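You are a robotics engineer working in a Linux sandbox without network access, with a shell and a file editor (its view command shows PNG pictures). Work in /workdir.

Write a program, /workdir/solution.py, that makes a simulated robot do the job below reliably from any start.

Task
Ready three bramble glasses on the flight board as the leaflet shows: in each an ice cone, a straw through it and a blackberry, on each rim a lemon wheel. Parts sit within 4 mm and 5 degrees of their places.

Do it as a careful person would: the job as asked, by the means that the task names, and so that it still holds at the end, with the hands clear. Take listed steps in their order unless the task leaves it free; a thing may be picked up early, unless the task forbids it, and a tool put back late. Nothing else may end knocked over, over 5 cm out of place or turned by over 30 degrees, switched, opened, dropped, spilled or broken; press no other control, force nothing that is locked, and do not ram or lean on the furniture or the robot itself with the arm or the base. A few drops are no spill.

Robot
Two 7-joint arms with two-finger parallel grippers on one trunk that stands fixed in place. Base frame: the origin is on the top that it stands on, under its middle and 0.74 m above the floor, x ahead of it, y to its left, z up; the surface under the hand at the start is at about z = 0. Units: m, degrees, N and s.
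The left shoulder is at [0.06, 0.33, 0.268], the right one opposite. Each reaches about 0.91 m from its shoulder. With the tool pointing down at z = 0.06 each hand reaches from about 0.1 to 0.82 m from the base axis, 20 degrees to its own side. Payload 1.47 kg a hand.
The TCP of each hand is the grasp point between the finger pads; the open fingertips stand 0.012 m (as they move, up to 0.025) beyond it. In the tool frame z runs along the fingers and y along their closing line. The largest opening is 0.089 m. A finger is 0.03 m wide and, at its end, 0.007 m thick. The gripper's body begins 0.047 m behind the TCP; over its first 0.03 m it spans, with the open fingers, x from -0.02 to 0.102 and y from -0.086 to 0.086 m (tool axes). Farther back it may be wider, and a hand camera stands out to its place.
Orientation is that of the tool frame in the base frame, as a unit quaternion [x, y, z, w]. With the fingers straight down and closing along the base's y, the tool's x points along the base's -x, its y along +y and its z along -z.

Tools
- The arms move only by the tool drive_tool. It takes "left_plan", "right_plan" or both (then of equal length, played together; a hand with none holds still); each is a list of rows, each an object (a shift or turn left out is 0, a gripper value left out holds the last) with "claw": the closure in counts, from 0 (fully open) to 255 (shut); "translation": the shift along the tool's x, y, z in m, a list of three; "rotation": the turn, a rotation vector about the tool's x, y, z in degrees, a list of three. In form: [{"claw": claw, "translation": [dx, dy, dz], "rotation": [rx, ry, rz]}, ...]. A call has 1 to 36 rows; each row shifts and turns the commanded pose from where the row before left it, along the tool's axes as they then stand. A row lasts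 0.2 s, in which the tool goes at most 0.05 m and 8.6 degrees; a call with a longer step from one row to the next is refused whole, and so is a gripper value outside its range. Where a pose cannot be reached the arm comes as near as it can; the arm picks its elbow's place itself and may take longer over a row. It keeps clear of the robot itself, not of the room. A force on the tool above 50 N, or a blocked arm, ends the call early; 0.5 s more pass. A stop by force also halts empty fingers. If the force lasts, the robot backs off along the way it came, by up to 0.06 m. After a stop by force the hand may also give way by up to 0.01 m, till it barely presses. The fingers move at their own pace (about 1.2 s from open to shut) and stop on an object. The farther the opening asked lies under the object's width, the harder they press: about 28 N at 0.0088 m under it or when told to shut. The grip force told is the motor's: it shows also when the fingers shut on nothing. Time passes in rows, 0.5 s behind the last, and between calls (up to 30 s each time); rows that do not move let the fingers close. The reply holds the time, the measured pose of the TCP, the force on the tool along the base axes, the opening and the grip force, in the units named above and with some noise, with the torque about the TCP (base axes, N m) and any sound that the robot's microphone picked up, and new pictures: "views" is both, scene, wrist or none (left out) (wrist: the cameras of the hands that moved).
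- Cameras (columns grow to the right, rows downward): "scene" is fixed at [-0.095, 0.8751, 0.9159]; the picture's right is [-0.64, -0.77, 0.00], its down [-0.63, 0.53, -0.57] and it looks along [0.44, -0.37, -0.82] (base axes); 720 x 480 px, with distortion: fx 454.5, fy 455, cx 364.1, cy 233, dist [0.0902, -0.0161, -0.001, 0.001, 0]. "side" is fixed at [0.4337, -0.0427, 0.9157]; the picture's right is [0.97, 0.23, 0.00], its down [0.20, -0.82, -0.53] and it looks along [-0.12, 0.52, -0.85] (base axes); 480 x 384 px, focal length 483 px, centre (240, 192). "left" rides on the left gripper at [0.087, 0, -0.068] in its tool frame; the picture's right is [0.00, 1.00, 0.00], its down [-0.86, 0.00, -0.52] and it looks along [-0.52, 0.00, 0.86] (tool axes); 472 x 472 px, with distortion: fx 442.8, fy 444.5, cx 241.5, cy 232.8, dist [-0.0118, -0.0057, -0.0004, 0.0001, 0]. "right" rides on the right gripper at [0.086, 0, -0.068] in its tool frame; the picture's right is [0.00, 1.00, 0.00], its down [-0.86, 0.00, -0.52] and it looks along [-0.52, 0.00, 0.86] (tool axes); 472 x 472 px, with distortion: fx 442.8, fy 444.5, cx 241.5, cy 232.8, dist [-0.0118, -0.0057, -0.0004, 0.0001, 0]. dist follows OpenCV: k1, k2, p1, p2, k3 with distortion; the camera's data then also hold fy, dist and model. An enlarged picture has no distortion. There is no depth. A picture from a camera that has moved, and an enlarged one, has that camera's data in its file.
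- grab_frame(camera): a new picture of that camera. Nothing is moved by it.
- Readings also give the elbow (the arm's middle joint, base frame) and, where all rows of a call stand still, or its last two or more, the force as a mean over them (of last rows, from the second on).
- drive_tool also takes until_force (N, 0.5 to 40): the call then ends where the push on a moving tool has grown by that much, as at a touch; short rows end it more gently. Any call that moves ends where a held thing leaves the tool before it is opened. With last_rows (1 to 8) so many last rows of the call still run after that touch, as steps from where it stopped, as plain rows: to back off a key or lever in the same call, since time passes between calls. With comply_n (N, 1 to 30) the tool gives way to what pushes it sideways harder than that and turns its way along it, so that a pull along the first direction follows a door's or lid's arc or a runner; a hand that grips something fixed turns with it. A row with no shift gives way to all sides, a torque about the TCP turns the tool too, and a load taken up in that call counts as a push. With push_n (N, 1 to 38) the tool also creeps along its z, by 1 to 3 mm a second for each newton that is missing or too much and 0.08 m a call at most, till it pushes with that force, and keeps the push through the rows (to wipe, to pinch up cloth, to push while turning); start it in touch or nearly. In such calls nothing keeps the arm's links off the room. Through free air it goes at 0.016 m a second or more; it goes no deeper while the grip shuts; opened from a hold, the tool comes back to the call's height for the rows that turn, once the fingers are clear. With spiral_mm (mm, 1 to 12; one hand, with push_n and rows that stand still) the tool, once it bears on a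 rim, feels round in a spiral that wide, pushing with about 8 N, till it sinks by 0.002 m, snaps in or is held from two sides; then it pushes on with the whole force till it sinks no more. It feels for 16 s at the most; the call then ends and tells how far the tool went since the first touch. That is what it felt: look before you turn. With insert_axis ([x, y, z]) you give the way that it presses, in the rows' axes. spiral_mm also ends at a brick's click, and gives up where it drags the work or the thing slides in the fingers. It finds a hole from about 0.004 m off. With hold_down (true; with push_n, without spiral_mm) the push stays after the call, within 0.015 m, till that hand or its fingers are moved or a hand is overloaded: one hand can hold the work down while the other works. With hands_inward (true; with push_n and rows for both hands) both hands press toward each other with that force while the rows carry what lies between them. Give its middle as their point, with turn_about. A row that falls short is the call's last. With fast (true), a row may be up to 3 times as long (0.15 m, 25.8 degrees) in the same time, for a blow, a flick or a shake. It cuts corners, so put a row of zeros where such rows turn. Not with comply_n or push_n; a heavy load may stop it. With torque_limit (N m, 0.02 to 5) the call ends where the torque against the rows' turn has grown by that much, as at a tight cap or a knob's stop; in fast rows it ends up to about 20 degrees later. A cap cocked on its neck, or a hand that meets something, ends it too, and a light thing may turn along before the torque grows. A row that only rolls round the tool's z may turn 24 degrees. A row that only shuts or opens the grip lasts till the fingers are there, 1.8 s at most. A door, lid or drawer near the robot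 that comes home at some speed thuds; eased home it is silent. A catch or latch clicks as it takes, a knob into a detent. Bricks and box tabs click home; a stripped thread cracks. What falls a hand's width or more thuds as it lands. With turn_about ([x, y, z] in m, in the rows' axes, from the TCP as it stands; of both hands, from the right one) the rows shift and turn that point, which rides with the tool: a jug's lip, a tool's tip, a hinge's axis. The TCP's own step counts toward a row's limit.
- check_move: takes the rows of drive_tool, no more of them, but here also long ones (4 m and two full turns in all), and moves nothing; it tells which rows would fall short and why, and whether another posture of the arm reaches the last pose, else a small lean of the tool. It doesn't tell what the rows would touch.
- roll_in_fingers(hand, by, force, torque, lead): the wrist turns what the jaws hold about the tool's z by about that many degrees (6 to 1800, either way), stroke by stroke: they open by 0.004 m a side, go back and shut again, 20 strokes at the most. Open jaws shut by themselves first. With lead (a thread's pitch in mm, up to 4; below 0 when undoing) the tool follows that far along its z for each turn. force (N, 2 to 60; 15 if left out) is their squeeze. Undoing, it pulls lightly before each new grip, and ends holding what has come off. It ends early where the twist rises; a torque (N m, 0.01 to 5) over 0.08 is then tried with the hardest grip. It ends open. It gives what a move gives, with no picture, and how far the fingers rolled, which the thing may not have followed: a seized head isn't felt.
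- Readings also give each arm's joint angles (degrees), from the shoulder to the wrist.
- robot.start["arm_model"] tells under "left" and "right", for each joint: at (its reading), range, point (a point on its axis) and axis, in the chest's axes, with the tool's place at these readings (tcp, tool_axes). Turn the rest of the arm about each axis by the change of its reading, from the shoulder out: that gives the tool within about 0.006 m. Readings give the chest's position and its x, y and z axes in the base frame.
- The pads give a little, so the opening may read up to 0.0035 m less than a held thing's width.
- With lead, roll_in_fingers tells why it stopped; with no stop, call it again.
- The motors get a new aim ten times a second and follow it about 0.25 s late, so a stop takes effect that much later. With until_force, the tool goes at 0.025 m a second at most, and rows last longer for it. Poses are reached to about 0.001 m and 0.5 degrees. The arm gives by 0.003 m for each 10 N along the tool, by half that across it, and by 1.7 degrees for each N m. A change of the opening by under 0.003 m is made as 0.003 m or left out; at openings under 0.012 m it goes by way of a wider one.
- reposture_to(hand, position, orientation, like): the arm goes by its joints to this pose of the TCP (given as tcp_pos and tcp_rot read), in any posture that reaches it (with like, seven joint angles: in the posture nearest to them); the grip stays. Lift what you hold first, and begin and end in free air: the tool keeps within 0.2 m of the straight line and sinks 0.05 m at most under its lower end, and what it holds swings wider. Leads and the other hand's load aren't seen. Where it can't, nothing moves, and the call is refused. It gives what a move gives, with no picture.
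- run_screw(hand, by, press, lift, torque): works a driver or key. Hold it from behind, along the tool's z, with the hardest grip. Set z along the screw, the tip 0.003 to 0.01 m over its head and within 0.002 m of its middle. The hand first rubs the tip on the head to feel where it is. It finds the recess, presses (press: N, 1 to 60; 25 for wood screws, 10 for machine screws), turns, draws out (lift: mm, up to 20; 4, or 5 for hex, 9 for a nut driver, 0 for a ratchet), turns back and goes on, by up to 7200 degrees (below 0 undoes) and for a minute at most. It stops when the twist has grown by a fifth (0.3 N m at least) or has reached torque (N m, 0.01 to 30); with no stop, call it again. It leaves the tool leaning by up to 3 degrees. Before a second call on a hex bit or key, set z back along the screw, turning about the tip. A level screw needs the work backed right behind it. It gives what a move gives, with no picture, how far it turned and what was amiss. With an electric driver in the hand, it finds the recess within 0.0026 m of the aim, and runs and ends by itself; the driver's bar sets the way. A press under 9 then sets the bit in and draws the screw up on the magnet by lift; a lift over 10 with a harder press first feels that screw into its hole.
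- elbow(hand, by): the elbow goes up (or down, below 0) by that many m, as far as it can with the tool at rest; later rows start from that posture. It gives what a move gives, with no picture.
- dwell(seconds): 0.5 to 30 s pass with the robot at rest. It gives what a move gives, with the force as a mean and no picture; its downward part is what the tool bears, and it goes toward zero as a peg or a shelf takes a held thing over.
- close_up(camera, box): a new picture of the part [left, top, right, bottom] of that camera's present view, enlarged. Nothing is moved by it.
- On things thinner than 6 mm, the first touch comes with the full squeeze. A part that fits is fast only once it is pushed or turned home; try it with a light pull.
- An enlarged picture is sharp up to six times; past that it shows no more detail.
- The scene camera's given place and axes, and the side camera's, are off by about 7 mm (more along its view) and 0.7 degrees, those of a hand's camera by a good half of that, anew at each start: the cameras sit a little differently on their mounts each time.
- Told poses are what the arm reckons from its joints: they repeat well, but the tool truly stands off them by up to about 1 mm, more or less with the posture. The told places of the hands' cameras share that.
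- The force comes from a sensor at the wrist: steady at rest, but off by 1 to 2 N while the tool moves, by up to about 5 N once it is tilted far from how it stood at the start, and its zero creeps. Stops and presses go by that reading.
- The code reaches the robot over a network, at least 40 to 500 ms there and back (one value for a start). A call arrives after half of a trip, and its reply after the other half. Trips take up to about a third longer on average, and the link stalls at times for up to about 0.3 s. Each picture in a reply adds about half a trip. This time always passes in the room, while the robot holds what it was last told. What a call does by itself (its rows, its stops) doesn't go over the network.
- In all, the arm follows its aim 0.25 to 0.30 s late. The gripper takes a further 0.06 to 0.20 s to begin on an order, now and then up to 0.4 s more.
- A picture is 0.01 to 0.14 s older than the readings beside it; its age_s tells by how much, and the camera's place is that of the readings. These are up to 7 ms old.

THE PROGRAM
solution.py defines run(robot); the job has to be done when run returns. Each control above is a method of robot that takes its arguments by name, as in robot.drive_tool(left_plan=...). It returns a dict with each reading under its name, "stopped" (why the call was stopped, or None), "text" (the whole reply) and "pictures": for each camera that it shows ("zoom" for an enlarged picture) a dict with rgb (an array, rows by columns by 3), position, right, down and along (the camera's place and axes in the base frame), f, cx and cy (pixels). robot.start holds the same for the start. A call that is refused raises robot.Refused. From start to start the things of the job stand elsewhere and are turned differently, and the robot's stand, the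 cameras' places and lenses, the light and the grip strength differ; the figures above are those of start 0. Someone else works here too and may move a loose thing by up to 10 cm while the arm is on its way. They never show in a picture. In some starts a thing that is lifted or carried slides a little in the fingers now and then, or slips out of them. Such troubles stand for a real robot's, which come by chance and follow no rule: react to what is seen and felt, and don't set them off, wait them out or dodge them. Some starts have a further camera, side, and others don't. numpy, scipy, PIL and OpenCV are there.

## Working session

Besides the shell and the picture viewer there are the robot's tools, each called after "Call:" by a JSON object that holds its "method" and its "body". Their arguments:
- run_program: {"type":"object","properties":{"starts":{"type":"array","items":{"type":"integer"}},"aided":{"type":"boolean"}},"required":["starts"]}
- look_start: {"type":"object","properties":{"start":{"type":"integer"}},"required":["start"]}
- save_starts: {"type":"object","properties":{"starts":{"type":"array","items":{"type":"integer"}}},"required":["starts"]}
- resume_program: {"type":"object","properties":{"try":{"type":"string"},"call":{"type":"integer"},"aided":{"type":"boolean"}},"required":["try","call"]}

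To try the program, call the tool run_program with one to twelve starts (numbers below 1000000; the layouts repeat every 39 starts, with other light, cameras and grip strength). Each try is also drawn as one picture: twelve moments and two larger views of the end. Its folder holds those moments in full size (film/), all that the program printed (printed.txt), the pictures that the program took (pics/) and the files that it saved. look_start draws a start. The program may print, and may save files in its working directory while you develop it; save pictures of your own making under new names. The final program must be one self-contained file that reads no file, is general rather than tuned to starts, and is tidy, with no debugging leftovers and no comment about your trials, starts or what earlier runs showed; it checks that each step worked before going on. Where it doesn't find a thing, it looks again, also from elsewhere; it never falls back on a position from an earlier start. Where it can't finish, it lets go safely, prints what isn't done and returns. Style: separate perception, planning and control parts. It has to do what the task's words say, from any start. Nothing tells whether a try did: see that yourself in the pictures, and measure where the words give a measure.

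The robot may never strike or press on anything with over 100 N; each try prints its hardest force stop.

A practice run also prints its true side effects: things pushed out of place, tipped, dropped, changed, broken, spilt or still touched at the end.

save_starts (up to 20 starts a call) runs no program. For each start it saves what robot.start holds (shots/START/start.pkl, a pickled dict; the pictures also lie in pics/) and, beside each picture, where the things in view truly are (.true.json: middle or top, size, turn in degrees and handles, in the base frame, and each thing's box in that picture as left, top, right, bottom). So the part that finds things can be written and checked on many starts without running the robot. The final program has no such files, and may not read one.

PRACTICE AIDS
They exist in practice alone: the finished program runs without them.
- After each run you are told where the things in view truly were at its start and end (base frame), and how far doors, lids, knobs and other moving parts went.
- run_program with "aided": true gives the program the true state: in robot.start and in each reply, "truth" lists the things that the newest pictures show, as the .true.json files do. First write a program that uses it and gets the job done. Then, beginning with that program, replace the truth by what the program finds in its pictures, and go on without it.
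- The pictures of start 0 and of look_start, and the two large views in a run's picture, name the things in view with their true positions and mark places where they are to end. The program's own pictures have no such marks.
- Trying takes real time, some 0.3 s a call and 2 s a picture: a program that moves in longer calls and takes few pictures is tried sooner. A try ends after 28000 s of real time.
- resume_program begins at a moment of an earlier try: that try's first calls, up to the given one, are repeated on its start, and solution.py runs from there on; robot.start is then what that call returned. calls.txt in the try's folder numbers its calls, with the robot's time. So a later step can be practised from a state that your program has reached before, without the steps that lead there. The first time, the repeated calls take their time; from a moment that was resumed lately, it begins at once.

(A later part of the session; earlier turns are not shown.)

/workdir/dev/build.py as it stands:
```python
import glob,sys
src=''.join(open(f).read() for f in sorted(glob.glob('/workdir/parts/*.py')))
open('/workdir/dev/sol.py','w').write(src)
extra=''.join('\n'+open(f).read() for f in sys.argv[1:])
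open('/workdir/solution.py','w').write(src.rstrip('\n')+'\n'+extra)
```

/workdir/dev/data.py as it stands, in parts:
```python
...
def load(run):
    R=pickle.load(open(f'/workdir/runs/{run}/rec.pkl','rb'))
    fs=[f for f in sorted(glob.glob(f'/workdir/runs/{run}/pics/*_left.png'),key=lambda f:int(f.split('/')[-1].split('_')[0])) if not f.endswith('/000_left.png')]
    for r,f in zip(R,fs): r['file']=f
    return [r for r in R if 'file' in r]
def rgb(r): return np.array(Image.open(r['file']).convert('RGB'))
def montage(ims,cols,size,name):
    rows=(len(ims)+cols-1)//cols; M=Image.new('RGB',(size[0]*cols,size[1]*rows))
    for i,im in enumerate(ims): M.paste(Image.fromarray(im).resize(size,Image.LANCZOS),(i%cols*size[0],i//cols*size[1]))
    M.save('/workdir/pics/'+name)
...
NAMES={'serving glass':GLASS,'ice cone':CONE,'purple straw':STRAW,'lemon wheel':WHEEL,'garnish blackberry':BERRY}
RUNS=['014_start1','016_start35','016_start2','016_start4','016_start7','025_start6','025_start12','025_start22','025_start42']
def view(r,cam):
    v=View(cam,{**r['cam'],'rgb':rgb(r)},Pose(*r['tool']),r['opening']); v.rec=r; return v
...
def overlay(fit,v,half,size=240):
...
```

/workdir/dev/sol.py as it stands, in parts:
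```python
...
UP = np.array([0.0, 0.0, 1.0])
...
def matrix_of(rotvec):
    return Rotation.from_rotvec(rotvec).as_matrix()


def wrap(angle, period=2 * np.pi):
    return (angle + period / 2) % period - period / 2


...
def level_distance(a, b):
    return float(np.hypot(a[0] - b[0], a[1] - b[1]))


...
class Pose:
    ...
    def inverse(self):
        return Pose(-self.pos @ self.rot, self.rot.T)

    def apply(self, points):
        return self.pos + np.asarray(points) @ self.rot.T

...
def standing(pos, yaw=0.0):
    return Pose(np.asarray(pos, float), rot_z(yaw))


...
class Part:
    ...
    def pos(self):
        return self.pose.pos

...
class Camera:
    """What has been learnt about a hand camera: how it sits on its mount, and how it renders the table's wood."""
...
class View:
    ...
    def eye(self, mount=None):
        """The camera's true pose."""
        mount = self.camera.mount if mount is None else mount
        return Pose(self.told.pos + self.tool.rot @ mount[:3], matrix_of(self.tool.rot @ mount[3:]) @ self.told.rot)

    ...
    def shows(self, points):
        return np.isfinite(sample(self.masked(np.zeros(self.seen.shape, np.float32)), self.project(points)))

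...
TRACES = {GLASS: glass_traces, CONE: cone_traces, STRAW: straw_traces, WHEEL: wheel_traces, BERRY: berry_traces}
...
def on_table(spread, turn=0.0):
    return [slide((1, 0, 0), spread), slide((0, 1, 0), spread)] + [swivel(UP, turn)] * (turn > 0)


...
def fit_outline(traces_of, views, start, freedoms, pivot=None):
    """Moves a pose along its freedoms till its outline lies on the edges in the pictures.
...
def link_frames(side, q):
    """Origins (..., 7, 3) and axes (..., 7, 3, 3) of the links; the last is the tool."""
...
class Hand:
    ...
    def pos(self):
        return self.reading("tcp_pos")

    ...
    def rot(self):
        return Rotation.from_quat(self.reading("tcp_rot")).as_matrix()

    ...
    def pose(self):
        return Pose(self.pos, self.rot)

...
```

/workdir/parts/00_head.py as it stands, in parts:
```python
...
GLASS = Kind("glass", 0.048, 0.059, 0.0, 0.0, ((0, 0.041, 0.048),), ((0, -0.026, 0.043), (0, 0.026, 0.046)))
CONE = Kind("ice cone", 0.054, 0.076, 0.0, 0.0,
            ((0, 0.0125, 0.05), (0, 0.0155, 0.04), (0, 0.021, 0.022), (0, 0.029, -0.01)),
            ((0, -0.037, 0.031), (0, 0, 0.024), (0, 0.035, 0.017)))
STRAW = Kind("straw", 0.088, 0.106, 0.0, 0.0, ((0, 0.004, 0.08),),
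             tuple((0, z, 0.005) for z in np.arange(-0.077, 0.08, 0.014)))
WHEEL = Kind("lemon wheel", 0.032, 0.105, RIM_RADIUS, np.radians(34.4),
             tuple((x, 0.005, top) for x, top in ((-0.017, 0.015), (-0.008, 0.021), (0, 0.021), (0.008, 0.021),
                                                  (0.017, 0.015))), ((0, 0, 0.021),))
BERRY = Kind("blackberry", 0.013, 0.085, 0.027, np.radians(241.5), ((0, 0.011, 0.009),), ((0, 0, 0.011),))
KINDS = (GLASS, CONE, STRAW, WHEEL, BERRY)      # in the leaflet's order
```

View /workdir/start0/pics/000_scene.png

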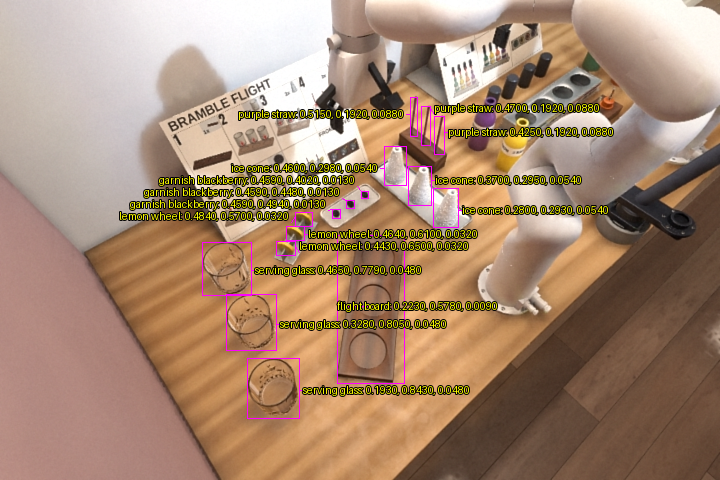

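```bash
cd /workdir && cat > dev/t.py <<'E'
import sys; sys.path.insert(0,'dev')
from data import *
R=load('025_start22')
print([(r['tag']) for r in R][:60])
ims=[rgb(r) for r in R if r['tag'] in ('wall','survey','leaflet')][:10]+[rgb(r) for r in R if r['tag'] in ('final','final all')][-2:]
montage(ims,4,(380,380),'m1.png')
E
python3 dev/t.py; ls pics | head -50; cat pics/pt1.txt | cut -c1-200 | head -50
```

```text
['wall', 'survey', 'survey', 'survey', 'survey', 'survey', 'survey', 'survey', 'survey', 'leaflet', 'calib', 'calib', 'calib', 'calib', 'calib', 'glass hover', 'glass near', 'glass gripped', 'glass lifted', 'glass arrived', 'glass poised', 'glass released', 'glass placed', 'glass hover', 'glass near', 'glass gripped', 'glass lifted', 'glass arrived', 'glass poised', 'glass released', 'glass placed', 'glass hover', 'glass near', 'glass gripped', 'glass lifted', 'glass arrived', 'glass poised', 'glass released', 'glass placed', 'ice cone hover', 'ice cone near', 'ice cone gripped', 'ice cone lifted', 'ice cone arrived', 'ice cone poised', 'ice cone released', 'ice cone placed', 'ice cone hover', 'ice cone near', 'ice cone gripped', 'ice cone lifted', 'ice cone arrived', 'ice cone poised', 'ice cone released', 'ice cone placed', 'ice cone hover', 'ice cone near', 'ice cone gripped', 'ice cone lifted', 'ice cone arrived']
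a.png
cl.png
leaf2.png
leaf_m.png
m1.png
pt1.txt
pt2.txt
sv.png
[[ 0.05 -0.28  0.56]
 [ 0.16 -0.69  0.39]]
0  |  0.5/0/11 0.5/0/11 0.5/0/11 |  0.9/0/11 0.3/0/12 0.6/0/11 |  1.2/0/11 1.2/0/11 0.6/0/13 |  2.4/0/12 2.3/0/22 1.7/0/22 |  3.5/0/21 3.4/0/11 3.1/0/21   FLIP  |  2.2/0/11 2.2/0/11 1.6/0/11 |  4.1/0/
1  |  1.1/-15/11 0.8/-15/11 0.6/0/11 |  1.3/0/12 1.0/0/13 0.5/0/11 |  1.2/0/11 1.2/0/11 0.9/0/13 |  2.5/0/11 2.6/0/21 2.0/-15/15 |  5.5/0/15 4.5/0/22 3.3/0/22   FLIP  |  3.6/0/14 3.0/0/22 1.7/-15/22 |
2  |  0.2/0/11 1.1/0/12 0.4/0/12 |  0.5/0/11 0.6/0/11 0.5/0/11 |  1.4/-15/13 1.8/-30/11 1.0/-30/11 |  2.3/0/11 2.3/0/11 1.6/0/21 |  3.8/-15/22 3.6/-15/22 4.5/0/25   FLIP  |  2.4/0/13 2.4/0/23 1.6/0/21
3  |  0.8/-15/11 1.2/30/12 0.4/0/12 |  0.9/0/11 0.8/0/11 0.5/0/11 |  0.8/0/11 0.9/0/11 0.6/0/11 |  3.1/0/12 3.0/0/22 2.0/0/22 |  3.5/15/31 3.3/15/11 3.0/0/11   FLIP  |  2.4/0/11 2.5/0/11 1.9/0/11 |  5
4  |  1.3/15/14 1.3/15/14 1.3/0/11 |  1.0/15/11 0.8/0/11 0.4/0/11 |  1.3/15/11 0.9/0/11 0.6/0/11 |  XXX 3.3/0/12 2.1/0/23 |  3.5/15/22 3.4/15/32 3.3/15/22   FLIP  |  3.0/-15/17 2.6/-15/12 1.9/0/21 |  
5  |  0.6/0/11 1.4/15/12 1.3/30/12 |  0.5/0/11 0.7/0/11 0.6/-15/11 |  1.6/-30/11 1.7/-30/14 1.0/-15/11 |  2.6/0/11 2.3/0/11 1.5/0/21 |  4.9/-15/27 4.1/0/22 3.7/0/24   FLIP  |  2.3/0/22 1.9/-15/25 1.6/
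6  |  1.2/15/11 0.9/0/14 1.0/-15/11 |  0.9/15/11 0.5/0/11 0.3/0/11 |  1.6/15/12 0.8/0/11 0.6/0/11 |  3.0/-15/16 2.7/0/22 1.9/15/21 |  XXX 4.0/0/27 3.1/0/21   FLIP  |  XXX 2.8/0/12 2.0/0/22 |  3.4/15/2
7  |  1.2/-15/11 0.6/0/11 0.5/0/11 |  1.4/-30/11 0.9/0/12 0.4/0/11 |  1.6/0/11 1.1/0/11 0.6/0/11 |  2.5/-15/11 2.4/-15/21 1.8/-15/21 |  3.8/15/21 3.5/0/11 3.1/0/11   FLIP  |  2.9/30/14 2.6/0/11 1.9/-1
8  |  1.0/0/11 1.1/30/12 0.6/0/22 |  0.4/0/11 0.5/0/11 0.6/0/11 |  1.0/-15/11 1.3/-15/11 1.1/-30/13 |  2.4/0/11 1.7/0/11 1.5/0/21 |  4.1/0/22 4.1/-15/26 3.5/-15/23   FLIP  |  2.4/0/12 1.8/0/22 1.5/0/2
9  |  1.0/-15/11 0.4/0/11 1.5/30/12 |  0.8/0/14 0.9/0/23 0.9/-15/11 |  1.3/-30/13 1.5/-30/14 1.4/-30/13 |  3.2/0/12 1.8/0/23 1.5/0/21 |  3.8/0/21 3.6/15/21 3.3/15/11   FLIP  |  2.4/0/11 1.5/0/11 1.5/0
10  |  1.1/-15/11 3.0/30/11 1.1/0/12 |  0.6/0/11 0.8/0/12 0.7/0/11 |  2.6/15/31 1.6/-15/11 0.8/-15/11 |  2.2/0/11 2.4/0/11 1.9/0/21 |  3.8/-15/22 3.6/-15/22 3.3/-15/22   FLIP  |  2.3/0/13 2.3/0/21 1.9
11  |  0.3/0/11 1.6/30/11 1.0/15/12 |  0.4/0/11 0.6/0/11 0.6/0/11 |  2.5/15/11 1.5/-15/11 1.0/-15/11 |  2.3/0/12 1.6/0/32 1.5/0/21 |  3.5/0/21 3.5/0/11 3.3/0/11   FLIP  |  2.1/0/11 1.7/0/11 1.5/0/21 |
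12  |  0.9/15/11 1.2/-15/22 0.6/0/11 |  1.1/15/15 0.8/0/13 0.7/0/11 |  2.4/30/23 2.0/-15/14 1.0/-15/11 |  XXX 2.7/0/12 1.9/0/22 |  3.7/15/21 3.4/0/11 3.3/0/11   FLIP  |  2.9/0/13 2.4/0/11 1.7/0/11 |  
13  |  1.1/15/11 0.5/0/11 0.8/0/12 |  1.2/15/11 0.7/0/11 0.5/0/11 |  1.1/-15/14 1.4/-30/13 1.3/-30/11 |  3.3/0/14 2.5/0/22 1.7/0/22 |  3.6/15/31 3.5/0/11 3.3/15/21   FLIP  |  2.2/0/11 2.2/0/11 1.6/0/1
14  |  0.7/30/11 1.1/-15/12 1.0/0/12 |  0.9/0/11 0.8/0/13 0.8/-15/11 |  1.3/-15/14 1.6/-30/14 1.2/-30/11 |  2.8/0/12 2.0/0/22 1.6/0/21 |  3.5/0/21 3.4/0/11 3.2/0/11   FLIP  |  2.5/0/11 2.0/0/11 1.6/0/
15  |  1.1/15/11 1.2/-15/11 0.4/0/13 |  0.4/0/11 0.5/0/11 0.5/0/11 |  1.3/-15/13 1.3/-15/11 1.1/-15/11 |  2.2/0/11 1.7/0/11 2.1/0/21 |  4.4/0/28 4.0/-15/26 3.7/-15/23   FLIP  |  2.3/0/13 1.8/0/32 2.1/
16  |  0.4/0/11 1.2/30/14 1.5/15/12 |  0.5/0/13 0.4/0/11 0.4/0/11 |  1.8/-30/13 1.5/30/12 0.6/0/11 |  2.4/0/12 2.2/0/22 1.9/0/21 |  3.4/0/21 3.3/0/11 3.2/0/11   FLIP  |  2.1/0/11 2.1/0/11 2.1/0/21 |  
17  |  1.1/-15/11 0.8/0/11 0.9/-15/11 |  0.9/-15/11 0.5/0/11 0.4/0/11 |  1.3/0/12 0.6/0/11 0.5/0/11 |  2.5/0/14 2.3/0/22 1.6/0/21 |  5.8/0/25 4.1/0/22 3.4/0/21   FLIP  |  5.7/0/12 2.8/0/13 1.8/0/23 | 
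18  |  0.9/15/11 1.1/-15/11 1.0/0/13 |  0.8/-15/11 0.8/-15/11 0.7/0/11 |  1.5/30/11 1.5/-15/11 0.7/0/13 |  2.9/-15/11 2.7/-15/21 1.7/0/11 |  6.3/0/25 5.6/0/22 3.9/0/22   FLIP  |  4.2/0/12 3.5/0/22 2.5
19  |  0.7/0/11 0.9/0/11 0.9/0/11 |  0.9/15/11 0.4/0/11 0.4/0/11 |  1.3/0/12 0.4/0/11 1.0/0/12 |  2.6/0/12 2.6/0/22 1.6/-30/22 |  3.5/0/22 3.3/15/21 3.3/0/11   FLIP  |  2.3/0/11 2.2/0/11 1.8/0/11 |  4
20  |  0.8/15/11 0.7/0/13 1.1/15/11 |  0.8/-15/13 0.6/0/11 0.5/0/11 |  1.5/30/13 1.4/0/13 0.6/0/11 |  2.6/0/11 2.2/0/11 2.0/0/11 |  6.3/0/22 4.4/0/23 3.8/-15/35   FLIP  |  4.2/0/12 3.0/0/22 2.0/-15/22
21  |  0.3/0/11 1.1/30/11 1.2/15/12 |  0.6/0/11 0.7/0/11 0.7/0/11 |  5.8/30/11 2.4/-15/13 1.2/-15/11 |  2.3/0/11 2.3/0/11 1.8/0/11 |  4.3/0/22 3.6/-15/22 3.5/-15/23   FLIP  |  2.4/0/12 2.0/-15/22 2.0/
22  |  2.2/-42/12 0.5/0/11 0.5/0/11 |  1.1/15/15 0.8/0/13 0.6/0/11 |  1.9/30/14 1.6/-15/11 0.8/-15/11 |  XXX 2.6/0/12 1.9/-15/32 |  3.7/15/21 3.5/15/11 3.4/0/11   FLIP  |  3.1/0/11 1.8/0/11 2.3/0/11 |
23  |  0.7/0/11 0.8/0/11 0.8/0/11 |  0.9/-15/11 0.4/0/11 0.5/0/12 |  1.3/0/11 1.2/0/11 0.6/0/13 |  2.5/0/12 2.5/0/22 1.6/-30/22 |  3.5/0/22 3.3/15/21 3.4/0/11   FLIP  |  2.2/0/11 2.1/15/11 1.5/0/11 | 
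24  |  0.4/0/11 1.2/15/12 1.1/0/12 |  0.5/0/13 0.5/0/11 0.5/0/11 |  1.3/-15/13 1.4/-15/11 1.0/-15/11 |  2.5/0/12 2.5/0/22 1.9/0/22 |  3.4/0/21 3.3/0/11 3.1/0/11   FLIP  |  2.3/0/11 2.4/0/11 1.8/30/24 
25  |  0.6/0/11 1.1/-15/22 1.2/15/12 |  0.6/0/13 0.4/0/12 0.3/0/11 |  0.8/0/11 1.1/0/11 0.7/0/11 |  2.4/0/11 1.6/0/11 1.6/0/21 |  4.5/0/28 4.0/0/22 3.9/-15/22   FLIP  |  2.9/0/14 1.9/0/24 1.6/0/21 |  
26  |  1.2/-30/11 0.4/0/11 1.0/0/11 |  1.1/15/14 0.9/0/13 0.8/0/11 |  1.6/-15/15 1.2/-15/23 1.2/-30/13 |  9.1/0/1N 3.0/0/N2 1.5/0/23 |  3.8/15/21 3.5/0/11 3.4/0/21   FLIP  |  2.7/15/11 2.2/0/11 1.4/15
27  |  1.3/-15/11 0.7/0/11 1.0/15/11 |  1.0/-15/11 0.4/0/11 0.3/0/11 |  1.3/0/11 1.2/0/11 0.5/0/11 |  4.2/0/12 2.7/0/12 1.9/-15/24 |  3.6/15/12 3.2/0/22 3.0/15/22   FLIP  |  2.4/-15/12 2.5/-15/22 2.1/
28  |  1.4/15/11 0.4/0/11 1.3/15/14 |  0.9/0/11 0.9/0/23 0.8/0/11 |  1.9/-15/14 1.9/-30/14 1.1/-30/11 |  3.3/0/15 2.6/0/22 1.6/-15/23 |  3.7/15/21 3.5/-30/22 3.2/-30/21   FLIP  |  2.4/0/23 2.3/0/11 1.
29  |  0.9/30/11 0.3/0/11 0.6/0/11 |  0.7/0/13 0.7/0/11 0.8/0/11 |  1.9/-15/14 1.6/15/12 0.9/-15/11 |  2.3/0/14 2.4/0/22 2.1/0/21 |  5.4/-30/24 3.4/-15/14 3.3/-15/22   FLIP  |  3.3/0/13 2.5/0/32 2.1/-
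30  |  0.3/0/11 0.9/0/12 0.9/0/12 |  0.5/0/12 0.6/0/11 0.6/-15/11 |  1.8/-45/11 1.9/-45/14 1.1/-30/13 |  2.4/0/11 2.0/0/11 1.9/0/21 |  3.7/-15/22 3.5/-15/22 3.4/-15/24   FLIP  |  2.3/0/12 1.9/-15/22 1
31  |  1.2/15/11 0.5/0/11 0.5/0/11 |  0.7/0/11 0.7/0/11 0.6/0/11 |  1.1/-15/14 1.2/-15/11 1.0/-30/11 |  2.7/0/14 2.3/0/23 1.6/0/22 |  3.7/15/24 3.5/15/21 3.3/15/21   FLIP  |  2.4/0/11 2.1/0/11 1.4/0/1
32  |  1.0/15/11 0.5/0/11 1.0/0/12 |  1.2/0/21 0.9/0/24 0.9/0/11 |  1.9/30/24 1.9/-30/15 1.3/-30/12 |  2.6/0/12 2.4/0/11 1.9/0/11 |  5.3/0/12 4.4/0/22 3.7/-15/24   FLIP  |  3.6/0/12 2.8/0/22 2.0/-15/2
33  |  0.3/0/11 1.1/-15/12 1.8/-42/12 |  0.5/0/13 0.6/0/11 0.7/15/12 |  1.8/-15/13 1.1/-30/11 0.8/-15/11 |  2.1/0/11 1.8/0/11 1.9/0/21 |  4.4/-15/26 4.0/-15/22 3.8/15/26   FLIP  |  2.3/0/13 1.9/-15/22
34  |  1.3/15/14 1.1/15/31 1.0/0/11 |  1.5/-30/15 1.3/-15/24 0.7/0/11 |  2.1/-30/13 1.7/15/24 1.0/-15/11 |  7.0/0/16 3.6/0/35 2.1/-15/24 |  6.3/0/15 4.0/15/23 3.4/0/11   FLIP  |  3.1/0/18 3.3/0/44 2.2
35  |  1.0/15/11 1.6/30/13 1.4/0/11 |  1.3/-15/13 1.3/0/11 0.6/0/11 |  1.2/15/11 1.2/0/11 0.7/0/11 |  2.9/15/11 2.4/0/11 1.6/0/11 |  XXX 5.6/0/12 3.8/0/25   FLIP  |  9.3/0/12 4.4/0/22 2.1/0/22 |  3.7/
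36  |  1.0/-15/11 0.7/0/13 0.5/0/11 |  1.0/-15/11 0.5/0/11 0.4/0/11 |  1.6/0/11 1.3/0/11 0.5/0/11 |  2.4/0/12 2.4/0/22 1.9/15/21 |  5.6/0/25 4.0/0/22 3.1/0/21   FLIP  |  5.7/0/12 2.8/0/12 1.9/0/22 |  
37 missing {'serving glass': 2, 'ice cone': 3, 'purple straw': 3, 'lemon wheel': 3, 'garnish blackberry': 3}
37  |  0.7/0/11 0.7/0/14 |  0.9/0/11 0.7/0/11 0.6/0/11 |  1.6/30/13 1.7/30/13 1.1/-30/13 |  2.3/0/11 2.1/0/11 1.7/0/21 |  4.2/0/22 3.8/-15/34 3.7/-15/35   FLIP  |  2.4/0/12 2.3/0/22 1.7/0/21 |  3.5/0/
38  |  0.4/0/11 1.0/15/11 1.3/30/14 |  0.5/0/11 0.4/0/12 0.4/0/11 |  0.6/0/11 0.7/0/11 0.6/0/11 |  2.8/0/12 2.4/0/22 1.7/0/21 |  3.5/0/21 4.4/30/11 3.1/15/11   FLIP  |  2.2/0/11 2.2/0/11 1.7/0/21 |  6
```

View /workdir/pics/m1.png

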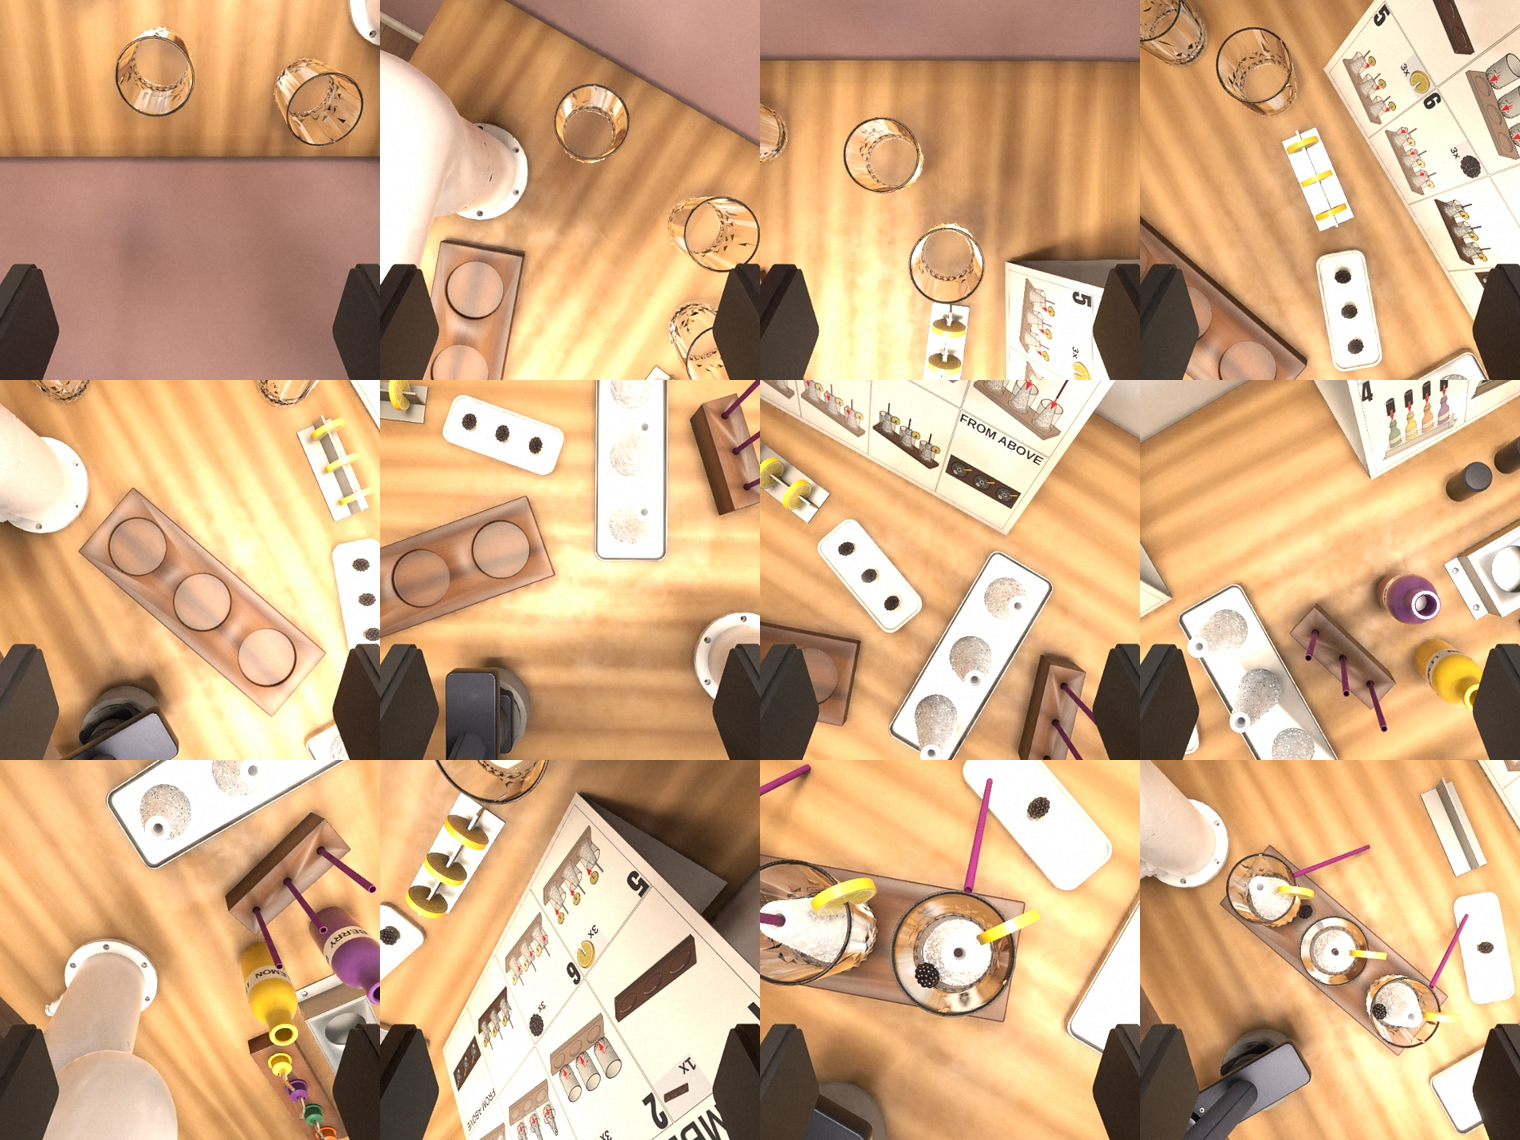

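```bash
cd /workdir && python3 dev/build.py && cat > dev/tfit.py <<'E'
import sys,time; sys.path.insert(0,'dev')
from data import *
M=pickle.load(open('dev/mounts.pkl','rb'))
def camera(run):
    cam=Camera(); cam.mount,cam.wood=M[run]; return cam
def target(r,kind):
    c=[t for t in r['truth'] if NAMES.get(t['name']) is kind]
    return min(c,key=lambda t:level_distance(t['centre'],r['tool'][0])) if c else None
if __name__=='__main__':
  kind={k.name.split()[-1]:k for k in KINDS}[sys.argv[1]]; ims=[]; rng=np.random.default_rng(0)
  for run in RUNS:
    cam=camera(run); R=load(run); out='%-9s'%run[4:]; n=0
    for a,b in zip(R,R[1:]):
        if a['tag']==kind.name+' hover' and b['tag']==kind.name+' near':
            t=target(b,kind); V=[view(a,cam),view(b,cam)]; true=standing(t['centre'],np.radians(t['yaw']))
            turn=.1*(kind in(WHEEL,BERRY))
            start=standing(true.pos+np.r_[rng.normal(0,.002,2),0],true.yaw+rng.normal(0,turn+1e-9))
            fs=[fit_outline(TRACES[kind],vs,start,on_table(.003,turn)) for vs in ([V[0]],[V[1]])]
            out+=' |'+''.join(' %4.1f %4.1f%s q%2d'%(*((f.pose.pos-true.pos)[:2]*1000),' %3d°'%np.degrees(wrap(f.pose.yaw-true.yaw,np.pi)) if turn else '',f.quality*100) for f in fs)
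            if n==0: ims+=[overlay(f,v,{GLASS:.055,CONE:.055,STRAW:.08,WHEEL:.035,BERRY:.02}[kind],250) for f,v in zip(fs,V)]
            n+=1
    print(out)
  montage(ims,6,(250,250),'m1.png')
E
python3 dev/tfit.py cone
```

```text
start1    | -1.2 -0.0 q50 -1.7 -0.6 q54 | -0.8 -0.1 q57 -1.3 -0.3 q52 | -1.7 -0.1 q63 -1.9 -0.2 q44
start35   | -0.5  1.2 q75 -0.1  1.3 q73 | -0.6  0.8 q59 -0.2  0.9 q75
start2    |  0.2  1.1 q65  0.1  0.7 q53 |  0.1  1.1 q62  0.1  0.9 q53 | -0.0  1.8 q62 -0.0  1.6 q41
start4    |  0.9 -1.2 q56  1.1 -1.0 q52 |  0.8 -0.5 q56  1.0 -0.6 q63 |  0.9 -1.1 q62  0.8 -1.3 q56
start7    | -0.8 -0.2 q57 -0.7 -0.5 q64 | -0.9  0.1 q62 -1.2  0.1 q50
start6    |  1.1  1.7 q68  2.0  1.8 q57 |  1.7  2.3 q56  1.9  2.2 q57 |  1.6  2.3 q59  1.8  2.3 q51
start12   |  0.0 -0.4 q69  0.3 -0.4 q50 | -0.2 -0.8 q69  0.4 -0.5 q63 |  0.3 -0.1 q75  0.3  0.5 q54
start22   | -0.1 -0.3 q46  0.2 -0.0 q65 | -0.2 -1.2 q56  0.2 -1.4 q55 | -0.0 -0.8 q51  0.2 -1.0 q52
start42   |  0.9  1.4 q60  0.5  1.4 q51 |  0.6  1.7 q63  0.3  1.7 q56 |  0.1  2.2 q70 -0.1  2.2 q59
```

View /workdir/pics/m1.png

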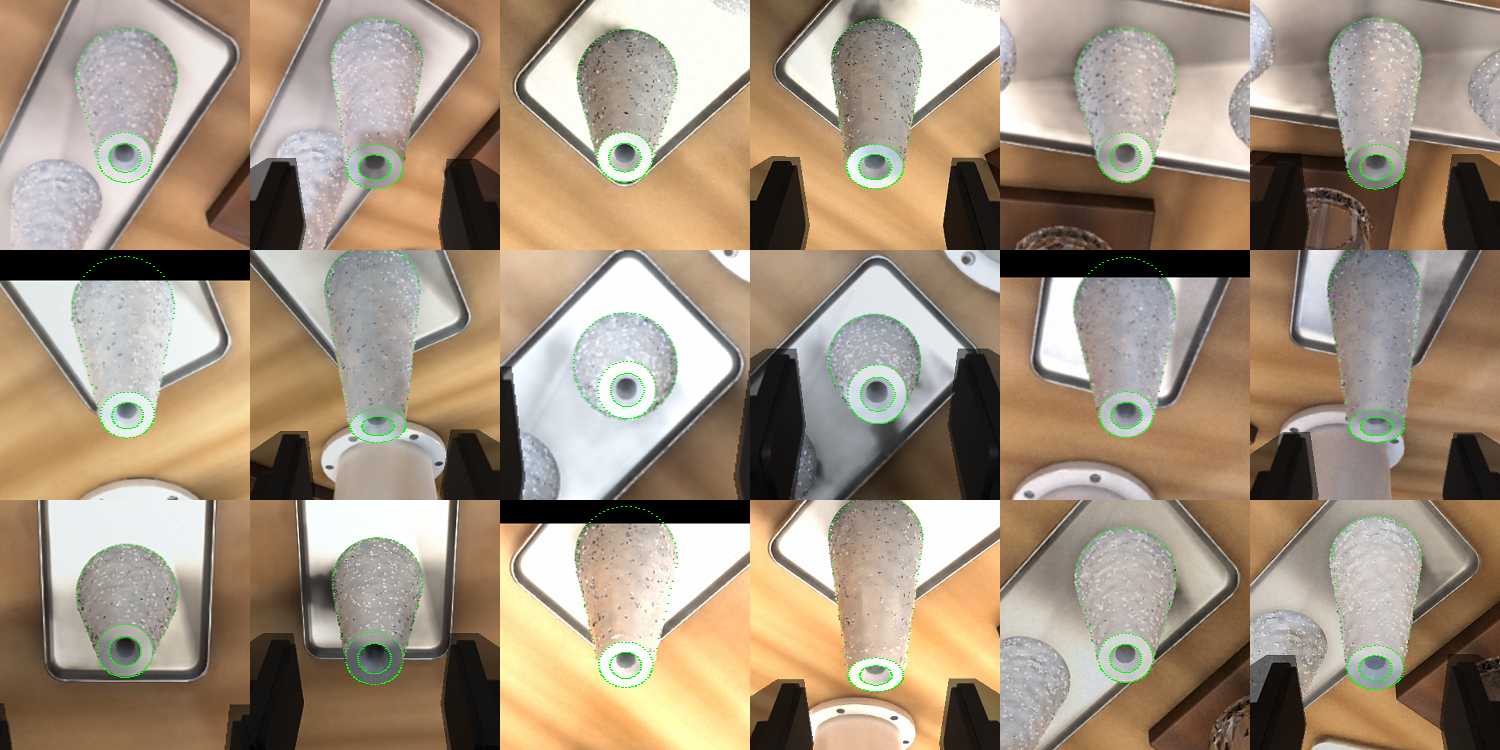

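```bash
cd /workdir && cat > dev/t.py <<'E'
import sys; sys.path.insert(0,'dev')
from tfit import *
for run in RUNS:
    R=load(run); out='%-9s'%run[4:]
    for a,b in zip(R,R[1:]):
        for kind in (GLASS,CONE):
          if a['tag']==kind.name+' near' and b['tag']==kind.name+' gripped':
            ta,tb=target(a,kind),target(b,kind); y=b['tool'][1][:,1]
            out+=' | %s y=(%4.1f %4.1f) mv %4.1f'%(kind.name[0],y[0],y[1],(np.array(tb['centre'])-b['tool'][0])@y*1000)
    print(out)
E
python3 dev/t.py; python3 dev/tfit.py straw; cp pics/m1.png pics/m2.png; python3 dev/tfit.py wheel
```

```text
start1    | g y=(-0.4 -0.9) mv  0.3 | g y=(-0.6 -0.8) mv  0.2 | g y=(-1.0 -0.0) mv  0.8 | i y=(-0.4  0.9) mv -0.9 | i y=(-0.3  1.0) mv  0.3 | i y=(-0.2  1.0) mv -0.3
start35   | g y=(-0.8 -0.5) mv -0.7 | g y=( 1.0 -0.0) mv  0.4 | g y=( 0.6 -0.8) mv -0.3 | i y=( 0.7 -0.7) mv  0.8 | i y=( 0.4 -0.9) mv  0.1
start2    | g y=(-0.9 -0.5) mv -0.1 | g y=(-0.8 -0.6) mv  0.1 | g y=(-0.6 -0.8) mv -0.6 | i y=(-1.0 -0.1) mv  0.4 | i y=(-1.0 -0.3) mv -0.3 | i y=(-1.0  0.0) mv  0.2
start4    | g y=( 0.3 -1.0) mv -0.6 | g y=(-0.9 -0.5) mv  0.3 | g y=(-0.8 -0.6) mv -0.1 | i y=(-0.5 -0.8) mv  0.2 | i y=( 0.1 -1.0) mv -0.6 | i y=( 0.0 -1.0) mv  0.2
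start7    | g y=( 0.3 -1.0) mv  0.0 | g y=( 0.2 -1.0) mv  0.3 | g y=(-0.7 -0.7) mv -0.6 | i y=(-0.7  0.7) mv -0.7 | i y=(-0.1  1.0) mv  0.3
start6    | g y=( 0.1 -1.0) mv  1.2 | g y=( 1.0 -0.2) mv -0.1 | g y=( 0.7 -0.7) mv  1.2 | i y=( 0.2 -1.0) mv  0.9 | i y=( 0.1 -1.0) mv  0.5 | i y=( 0.0 -1.0) mv -0.0
start12   | g y=(-0.9  0.5) mv  0.5 | g y=( 0.1  1.0) mv  0.2 | g y=( 0.5  0.9) mv -0.1 | i y=(-0.1 -1.0) mv -0.5 | i y=( 0.3 -0.9) mv -0.0 | i y=( 0.9 -0.5) mv  0.1
start22   | g y=( 0.5  0.8) mv  0.3 | g y=( 0.7  0.7) mv -0.6 | g y=( 0.6  0.8) mv -0.2 | i y=( 0.7 -0.7) mv  0.9 | i y=(-0.6 -0.8) mv -0.5 | i y=(-0.8 -0.6) mv -0.3
start42   | g y=(-0.5 -0.9) mv  0.1 | g y=( 0.9 -0.4) mv  0.2 | g y=( 0.3 -1.0) mv  0.3 | i y=(-0.7  0.7) mv  0.1 | i y=(-0.6  0.8) mv -0.6 | i y=(-0.1  1.0) mv -1.0
start1    | -2.0 -0.6 q53 -1.9 -0.9 q55 |  0.1 -0.9 q53  0.4 -1.4 q50 | -1.5 -1.0 q54 -1.7 -2.1 q52
start35   |  0.7 -0.1 q53  0.8  0.3 q53 |  0.5  0.1 q53  0.8  0.2 q50 | -0.5  0.4 q55 -0.4 -0.2 q54
start2    |  0.9  0.8 q54  0.5  1.1 q54 |  0.9 -0.3 q38  2.9 -2.7 q37 |  0.3  1.0 q52  0.3  0.6 q52
start4    |  0.8 -1.4 q52  0.9 -1.5 q53 |  0.8 -1.4 q52  0.8 -1.3 q52 |  0.6 -1.0 q53  0.4 -1.5 q52
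start7    | -0.7 -1.2 q53 -1.1 -1.9 q52 | -1.1 -1.4 q55 -1.1 -1.5 q54 | -0.3 -1.9 q51 -0.2 -2.7 q52
start6    |  2.1  3.5 q41  1.7  3.8 q38 |  1.8  2.2 q50  2.3  2.4 q49 |  1.3  2.1 q51  1.1  2.5 q49
start12   |  1.5 -0.1 q72  3.4  0.7 q64 | -0.2 -1.3 q53  0.1 -1.6 q53 | -0.0 -1.5 q55 -0.1 -2.2 q54
start22   |  0.9 -0.0 q49  1.1 -0.1 q50 |  0.8 -0.9 q53  0.8 -1.3 q53 | -4.9  4.6 q51 -6.2  5.6 q52
start42   | -0.2  1.2 q57 -0.4  1.4 q43 |  0.0  0.2 q54 -2.6 -2.5 q46 |  0.4  0.2 q54  0.5 -3.7 q47 |  0.7 -0.2 q53  0.9 -4.4 q47
start1    | -0.5  0.1   0° q70 -0.3  0.1   0° q66 | -0.4 -0.2   0° q73  0.4 -0.0   0° q71 | -1.2  0.2   0° q59 -1.3  0.1   0° q65
start35   | -0.2  0.4   0° q72 -0.3  0.4   0° q70 |  0.1  0.1   0° q71 -0.2 -0.0   0° q72
start2    |  0.5  1.8   0° q68 -0.2  1.4   0° q68 |  0.2  1.3   0° q67  0.0  1.4   0° q69 | -0.2  1.3   0° q69 -0.2  1.2   0° q72
start4    |  0.6 -0.8   0° q73  0.6 -1.1   0° q74 |  2.1 -0.7   0° q63  1.9 -0.6   1° q55 | -0.4 -0.8   0° q51  3.3 -0.9   0° q47
start7    | -1.8 -1.2   0° q62 -0.8 -1.4   0° q55 | -1.1 -1.4   0° q70 -0.1 -1.7   0° q70 | -2.3 -1.2   1° q50 -1.9 -1.5   0° q55
start6    |  0.3  1.8   0° q53  1.8  1.5   0° q46 |  0.7  2.8   0° q74  1.0  2.7   0° q73 |  0.6  1.6   0° q51  1.2  1.7   0° q48
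start12   |  0.7 -0.9   0° q56  0.5 -0.8   1° q52 |  1.0 -2.8   0° q45  3.6 -5.6  -2° q25
start22   |  1.1 -0.8   0° q74  1.1 -1.1   0° q73 |  0.4 -0.5   0° q74  0.4 -0.6   0° q72 |  0.2  0.1   0° q70  0.0 -0.2   0° q71
start42   |  0.6  1.4   0° q73 -0.1  1.5   0° q64 | -0.1  1.8   0° q75 -0.2  1.5   0° q74 | -0.9  2.1   0° q74 -0.8  1.7   0° q72
```

View /workdir/pics/m1.png

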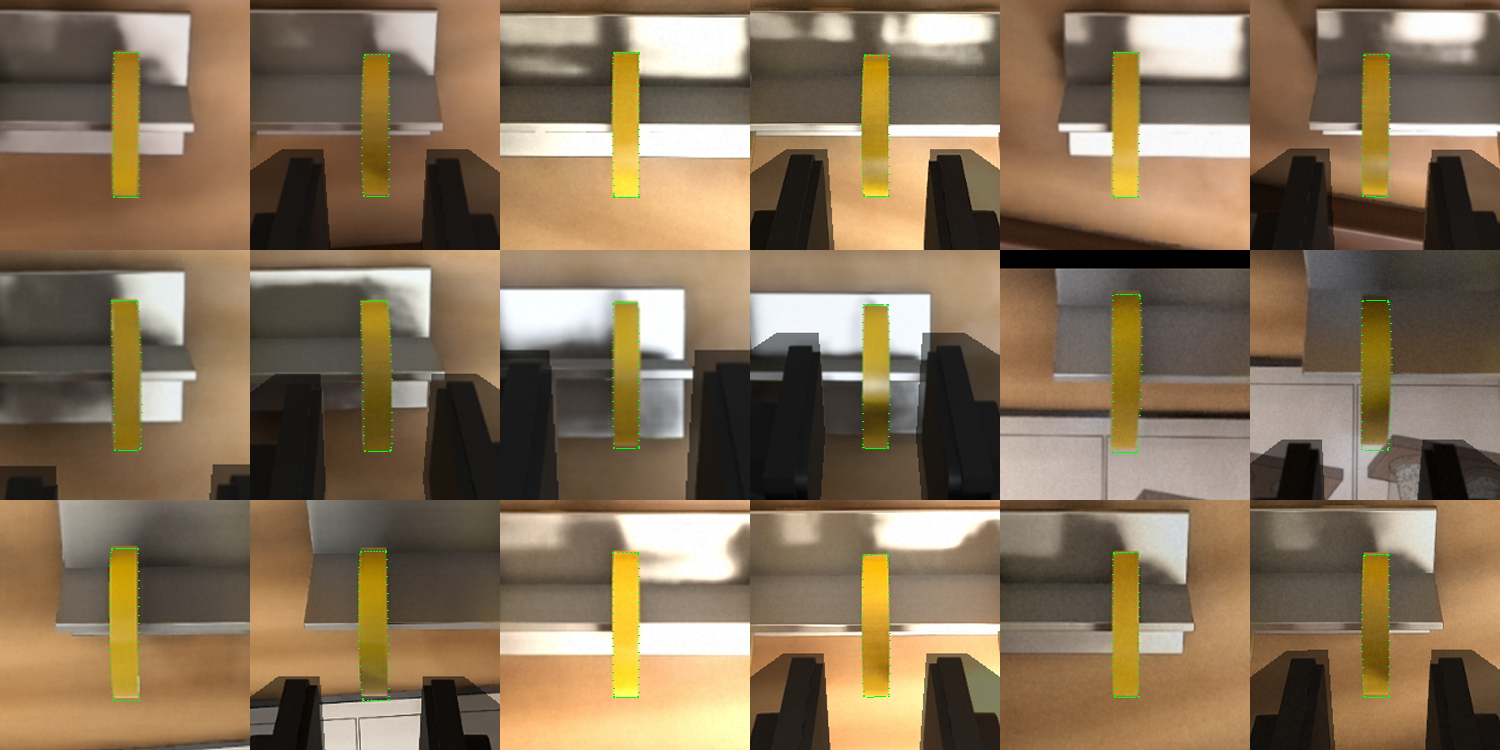

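```bash
cd /workdir && cat > dev/ttrue.py <<'E'
import sys; sys.path.insert(0,'dev')
from tfit import *
def collect(run):
    cam=camera(run); R=load(run); first=min(r['n'] for r in R if r['tag']=='glass gripped'); out=[]
    for r in R:
        if r['tag'].split()[-1] not in ('survey','calib','hover','near','placed','final'): continue
        v=view(r,cam)
        for t in r['truth']:
            k=NAMES.get(t['name']); pose=standing(t['centre'],np.radians(t['yaw']))
            if t['name']=='flight board' and r['n']<first: tr,name=board_traces,'board'
            elif k in (GLASS,CONE) and t['tilt']<.5 and v.shows(pose.pos+UP*.05) and (k is GLASS or pose.pos[2]<.06): tr,name=TRACES[k],k.name
            else: continue
            f=fit_outline(tr,[v],pose,on_table(.0015))
            if f.quality>.45 and f.shown>.5:
                for i,(T,px,w) in enumerate(f.matches): out.append(dict(name=name,i=i,pose=pose,pts=T.points,n=T.normals,px=px,w=w,told=v.told,tool=v.tool,lens=v.lens,q=r['q'],tag=r['tag']))
    return out
if __name__=='__main__':
    from multiprocessing import Pool
    with Pool(2) as p: D=dict(zip(RUNS,p.map(collect,RUNS)))
    pickle.dump(D,open('dev/true_matches.pkl','wb'))
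E
time OMP_NUM_THREADS=1 python3 dev/ttrue.py
cat > dev/t.py <<'E'
import sys; sys.path.insert(0,'dev')
from tfit import *
D=pickle.load(open('dev/true_matches.pkl','rb'))
def proj(d,x,P,mode):
    tool=d['tool']; eye=Pose(d['told'].pos+tool.rot@x[:3],matrix_of(tool.rot@x[3:6])@d['told'].rot)
    if mode=='base': eye=Pose(x[6:9],matrix_of(x[9:12]))@eye
    if mode=='joint':
        o,a=link_frames('left',np.array([d['q'],d['q']+x[6:13]])); eye=Pose(o[1,6],a[1,6])@Pose(o[0,6],a[0,6]).inverse()@eye
    r=eye.inverse().apply(P)@d['lens'].T; return r[:,:2]/r[:,2:]
f=lambda m:np.r_[m[:3]*1000,np.degrees(m[3:6])]
T={}
for run,ds in D.items():
    print(run,len(ds),f(M[run][0]))
    for mode,n in (('',6),('base',12),('joint',13)):
        def res(x): return np.concatenate([((proj(d,x,d['pose'].apply(d['pts'][::3]),mode)-d['px'][::3])*d['n'][::3]).sum(1)*np.sqrt(d['w'][::3]) for d in ds]+[x[6:]/.01])
        s=least_squares(res,np.r_[M[run][0],np.zeros(n-6)],loss='soft_l1',x_scale=.003)
        print('   %-6s cost %6.1f'%(mode,s.cost),f(s.x[:6]-M[run][0]),f(s.x[6:]) if mode=='base' else np.degrees(s.x[6:]))
        T[run,mode]=s.x
pickle.dump(T,open('dev/true_mounts.pkl','wb'))
E
time python3 dev/t.py
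```

```text
014_start1 114 [ 0.52  2.36 -0.24 -0.15  0.03 -0.31]
          cost 1053.8 [-0.51 -0.49 -1.28 -0.03  0.18 -0.2 ] []
   base   cost  482.3 [ 0.09  0.11 -0.17  0.06  0.02 -0.1 ] [ 1.21 -0.23  0.8  -0.04 -0.01  0.07]
   joint  cost  576.4 [ 0.09  1.92  0.12  0.24 -0.02  0.65] [ 0.12 -0.13 -0.09 -0.02 -0.1  -0.03  0.76]
016_start35 90 [-2.46  1.85  1.04 -0.02  0.22 -0.28]
          cost  803.5 [ 0.08  0.68 -0.5   0.06  0.08  0.08] []
   base   cost  531.4 [ 0.43  0.2   0.02  0.01 -0.03  0.06] [-0.01 -0.96  0.83 -0.07  0.08  0.05]
   joint  cost  638.5 [ 0.31  0.58  0.45  0.05 -0.03  0.14] [ 0.11 -0.12 -0.07 -0.03 -0.03  0.03  0.13]
016_start2 127 [ 0.99 -0.48 -3.35  0.14 -0.36 -0.11]
          cost 1327.5 [ 1.7   0.24  0.02  0.   -0.11 -0.02] []
   base   cost  551.5 [ 0.53 -0.07 -0.16  0.   -0.01 -0.03] [ 0.02 -1.19  0.57 -0.08  0.05 -0.03]
   joint  cost  634.7 [ 0.86  0.79  0.33  0.11 -0.05  0.11] [ 0.13  0.   -0.14 -0.09  0.1  -0.01  0.05]
016_start4 97 [-1.38 -4.91  3.12 -0.46 -0.21  0.04]
          cost  860.9 [-1.5  -0.35 -0.34  0.02  0.32  0.02] []
   base   cost  387.2 [-0.14 -0.33  1.52 -0.05 -0.01  0.03] [-0.02 -0.18  1.86 -0.09 -0.06  0.07]
   joint  cost  487.8 [-1.87 20.56 -0.16  0.01  0.04 14.03] [ 0.03 -0.01 -0.09  0.04 -0.05  0.07 14.  ]
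016_start7 108 [  3.16  -1.53 -13.63   0.06  -0.44   0.16]
          cost  964.4 [-0.07 -2.08 -1.24 -0.22  0.15 -0.39] []
   base   cost  462.3 [ 0.05 -1.09  0.58 -0.1  -0.02 -0.21] [ 0.63  0.52  1.74 -0.07  0.03  0.01]
   joint  cost  556.3 [-2.91 24.47 -0.01 -0.08  0.07 16.72] [-0.12 -0.02  0.11 -0.11  0.04  0.04 16.88]
025_start6 104 [-1.86 -3.46  8.2   0.26  0.06 -0.05]
          cost 1765.7 [-2.56  1.2  -0.83  0.08  0.46 -0.1 ] []
   base   cost  590.1 [-0.51  0.6  -0.01  0.05  0.13 -0.04] [-0.78 -1.55  1.28 -0.14 -0.11 -0.05]
   joint  cost  617.8 [-2.06 17.73 -1.28  0.19  0.27 11.28] [ 0.04  0.1   0.01  0.05  0.1   0.13 11.21]
025_start12 118 [ 8.37  2.89 -6.12  0.12  0.14 -0.06]
          cost  981.2 [ 0.67 -0.49 -1.02 -0.04  0.03 -0.08] []
   base   cost  596.2 [ 0.71 -0.25 -0.37 -0.02 -0.02 -0.09] [ 0.23  0.43  0.88 -0.17  0.03 -0.05]
   joint  cost  697.6 [ 0.46  1.84 -0.73 -0.04  0.02  1.27] [ 0.03 -0.16 -0.05  0.11 -0.02 -0.03  1.36]
025_start22 92 [-0.57 -0.48  2.14 -0.14  0.16  0.05]
          cost  929.0 [-0.17 -0.39  0.01  0.03  0.06 -0.08] []
   base   cost  509.5 [-0.04 -0.31  0.5  -0.04 -0.   -0.06] [-0.12  0.01  0.43 -0.06 -0.03  0.09]
   joint  cost  535.8 [-0.14 -1.02  0.08 -0.07  0.01 -0.57] [-0.1  -0.11  0.03  0.09  0.07  0.06 -0.49]
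025_start42 113 [ 1.33  1.64  1.3  -0.08 -0.13  0.15]
          cost 2048.3 [ 0.35  0.21 -0.05 -0.01  0.13  0.01] []
   base   cost  559.2 [ 0.04 -0.31  0.61 -0.03  0.   -0.03] [-0.42 -1.05  0.07 -0.07 -0.16 -0.1 ]
   joint  cost  711.7 [ 0.05 -0.13  1.19 -0.11 -0.05  0.2 ] [ 0.05 -0.18  0.09 -0.03  0.15  0.02  0.2 ]
real	0m9.568s
user	0m15.426s
sys	0m1.227s

real	0m19.248s
user	0m33.692s
sys	0m0.064s
```

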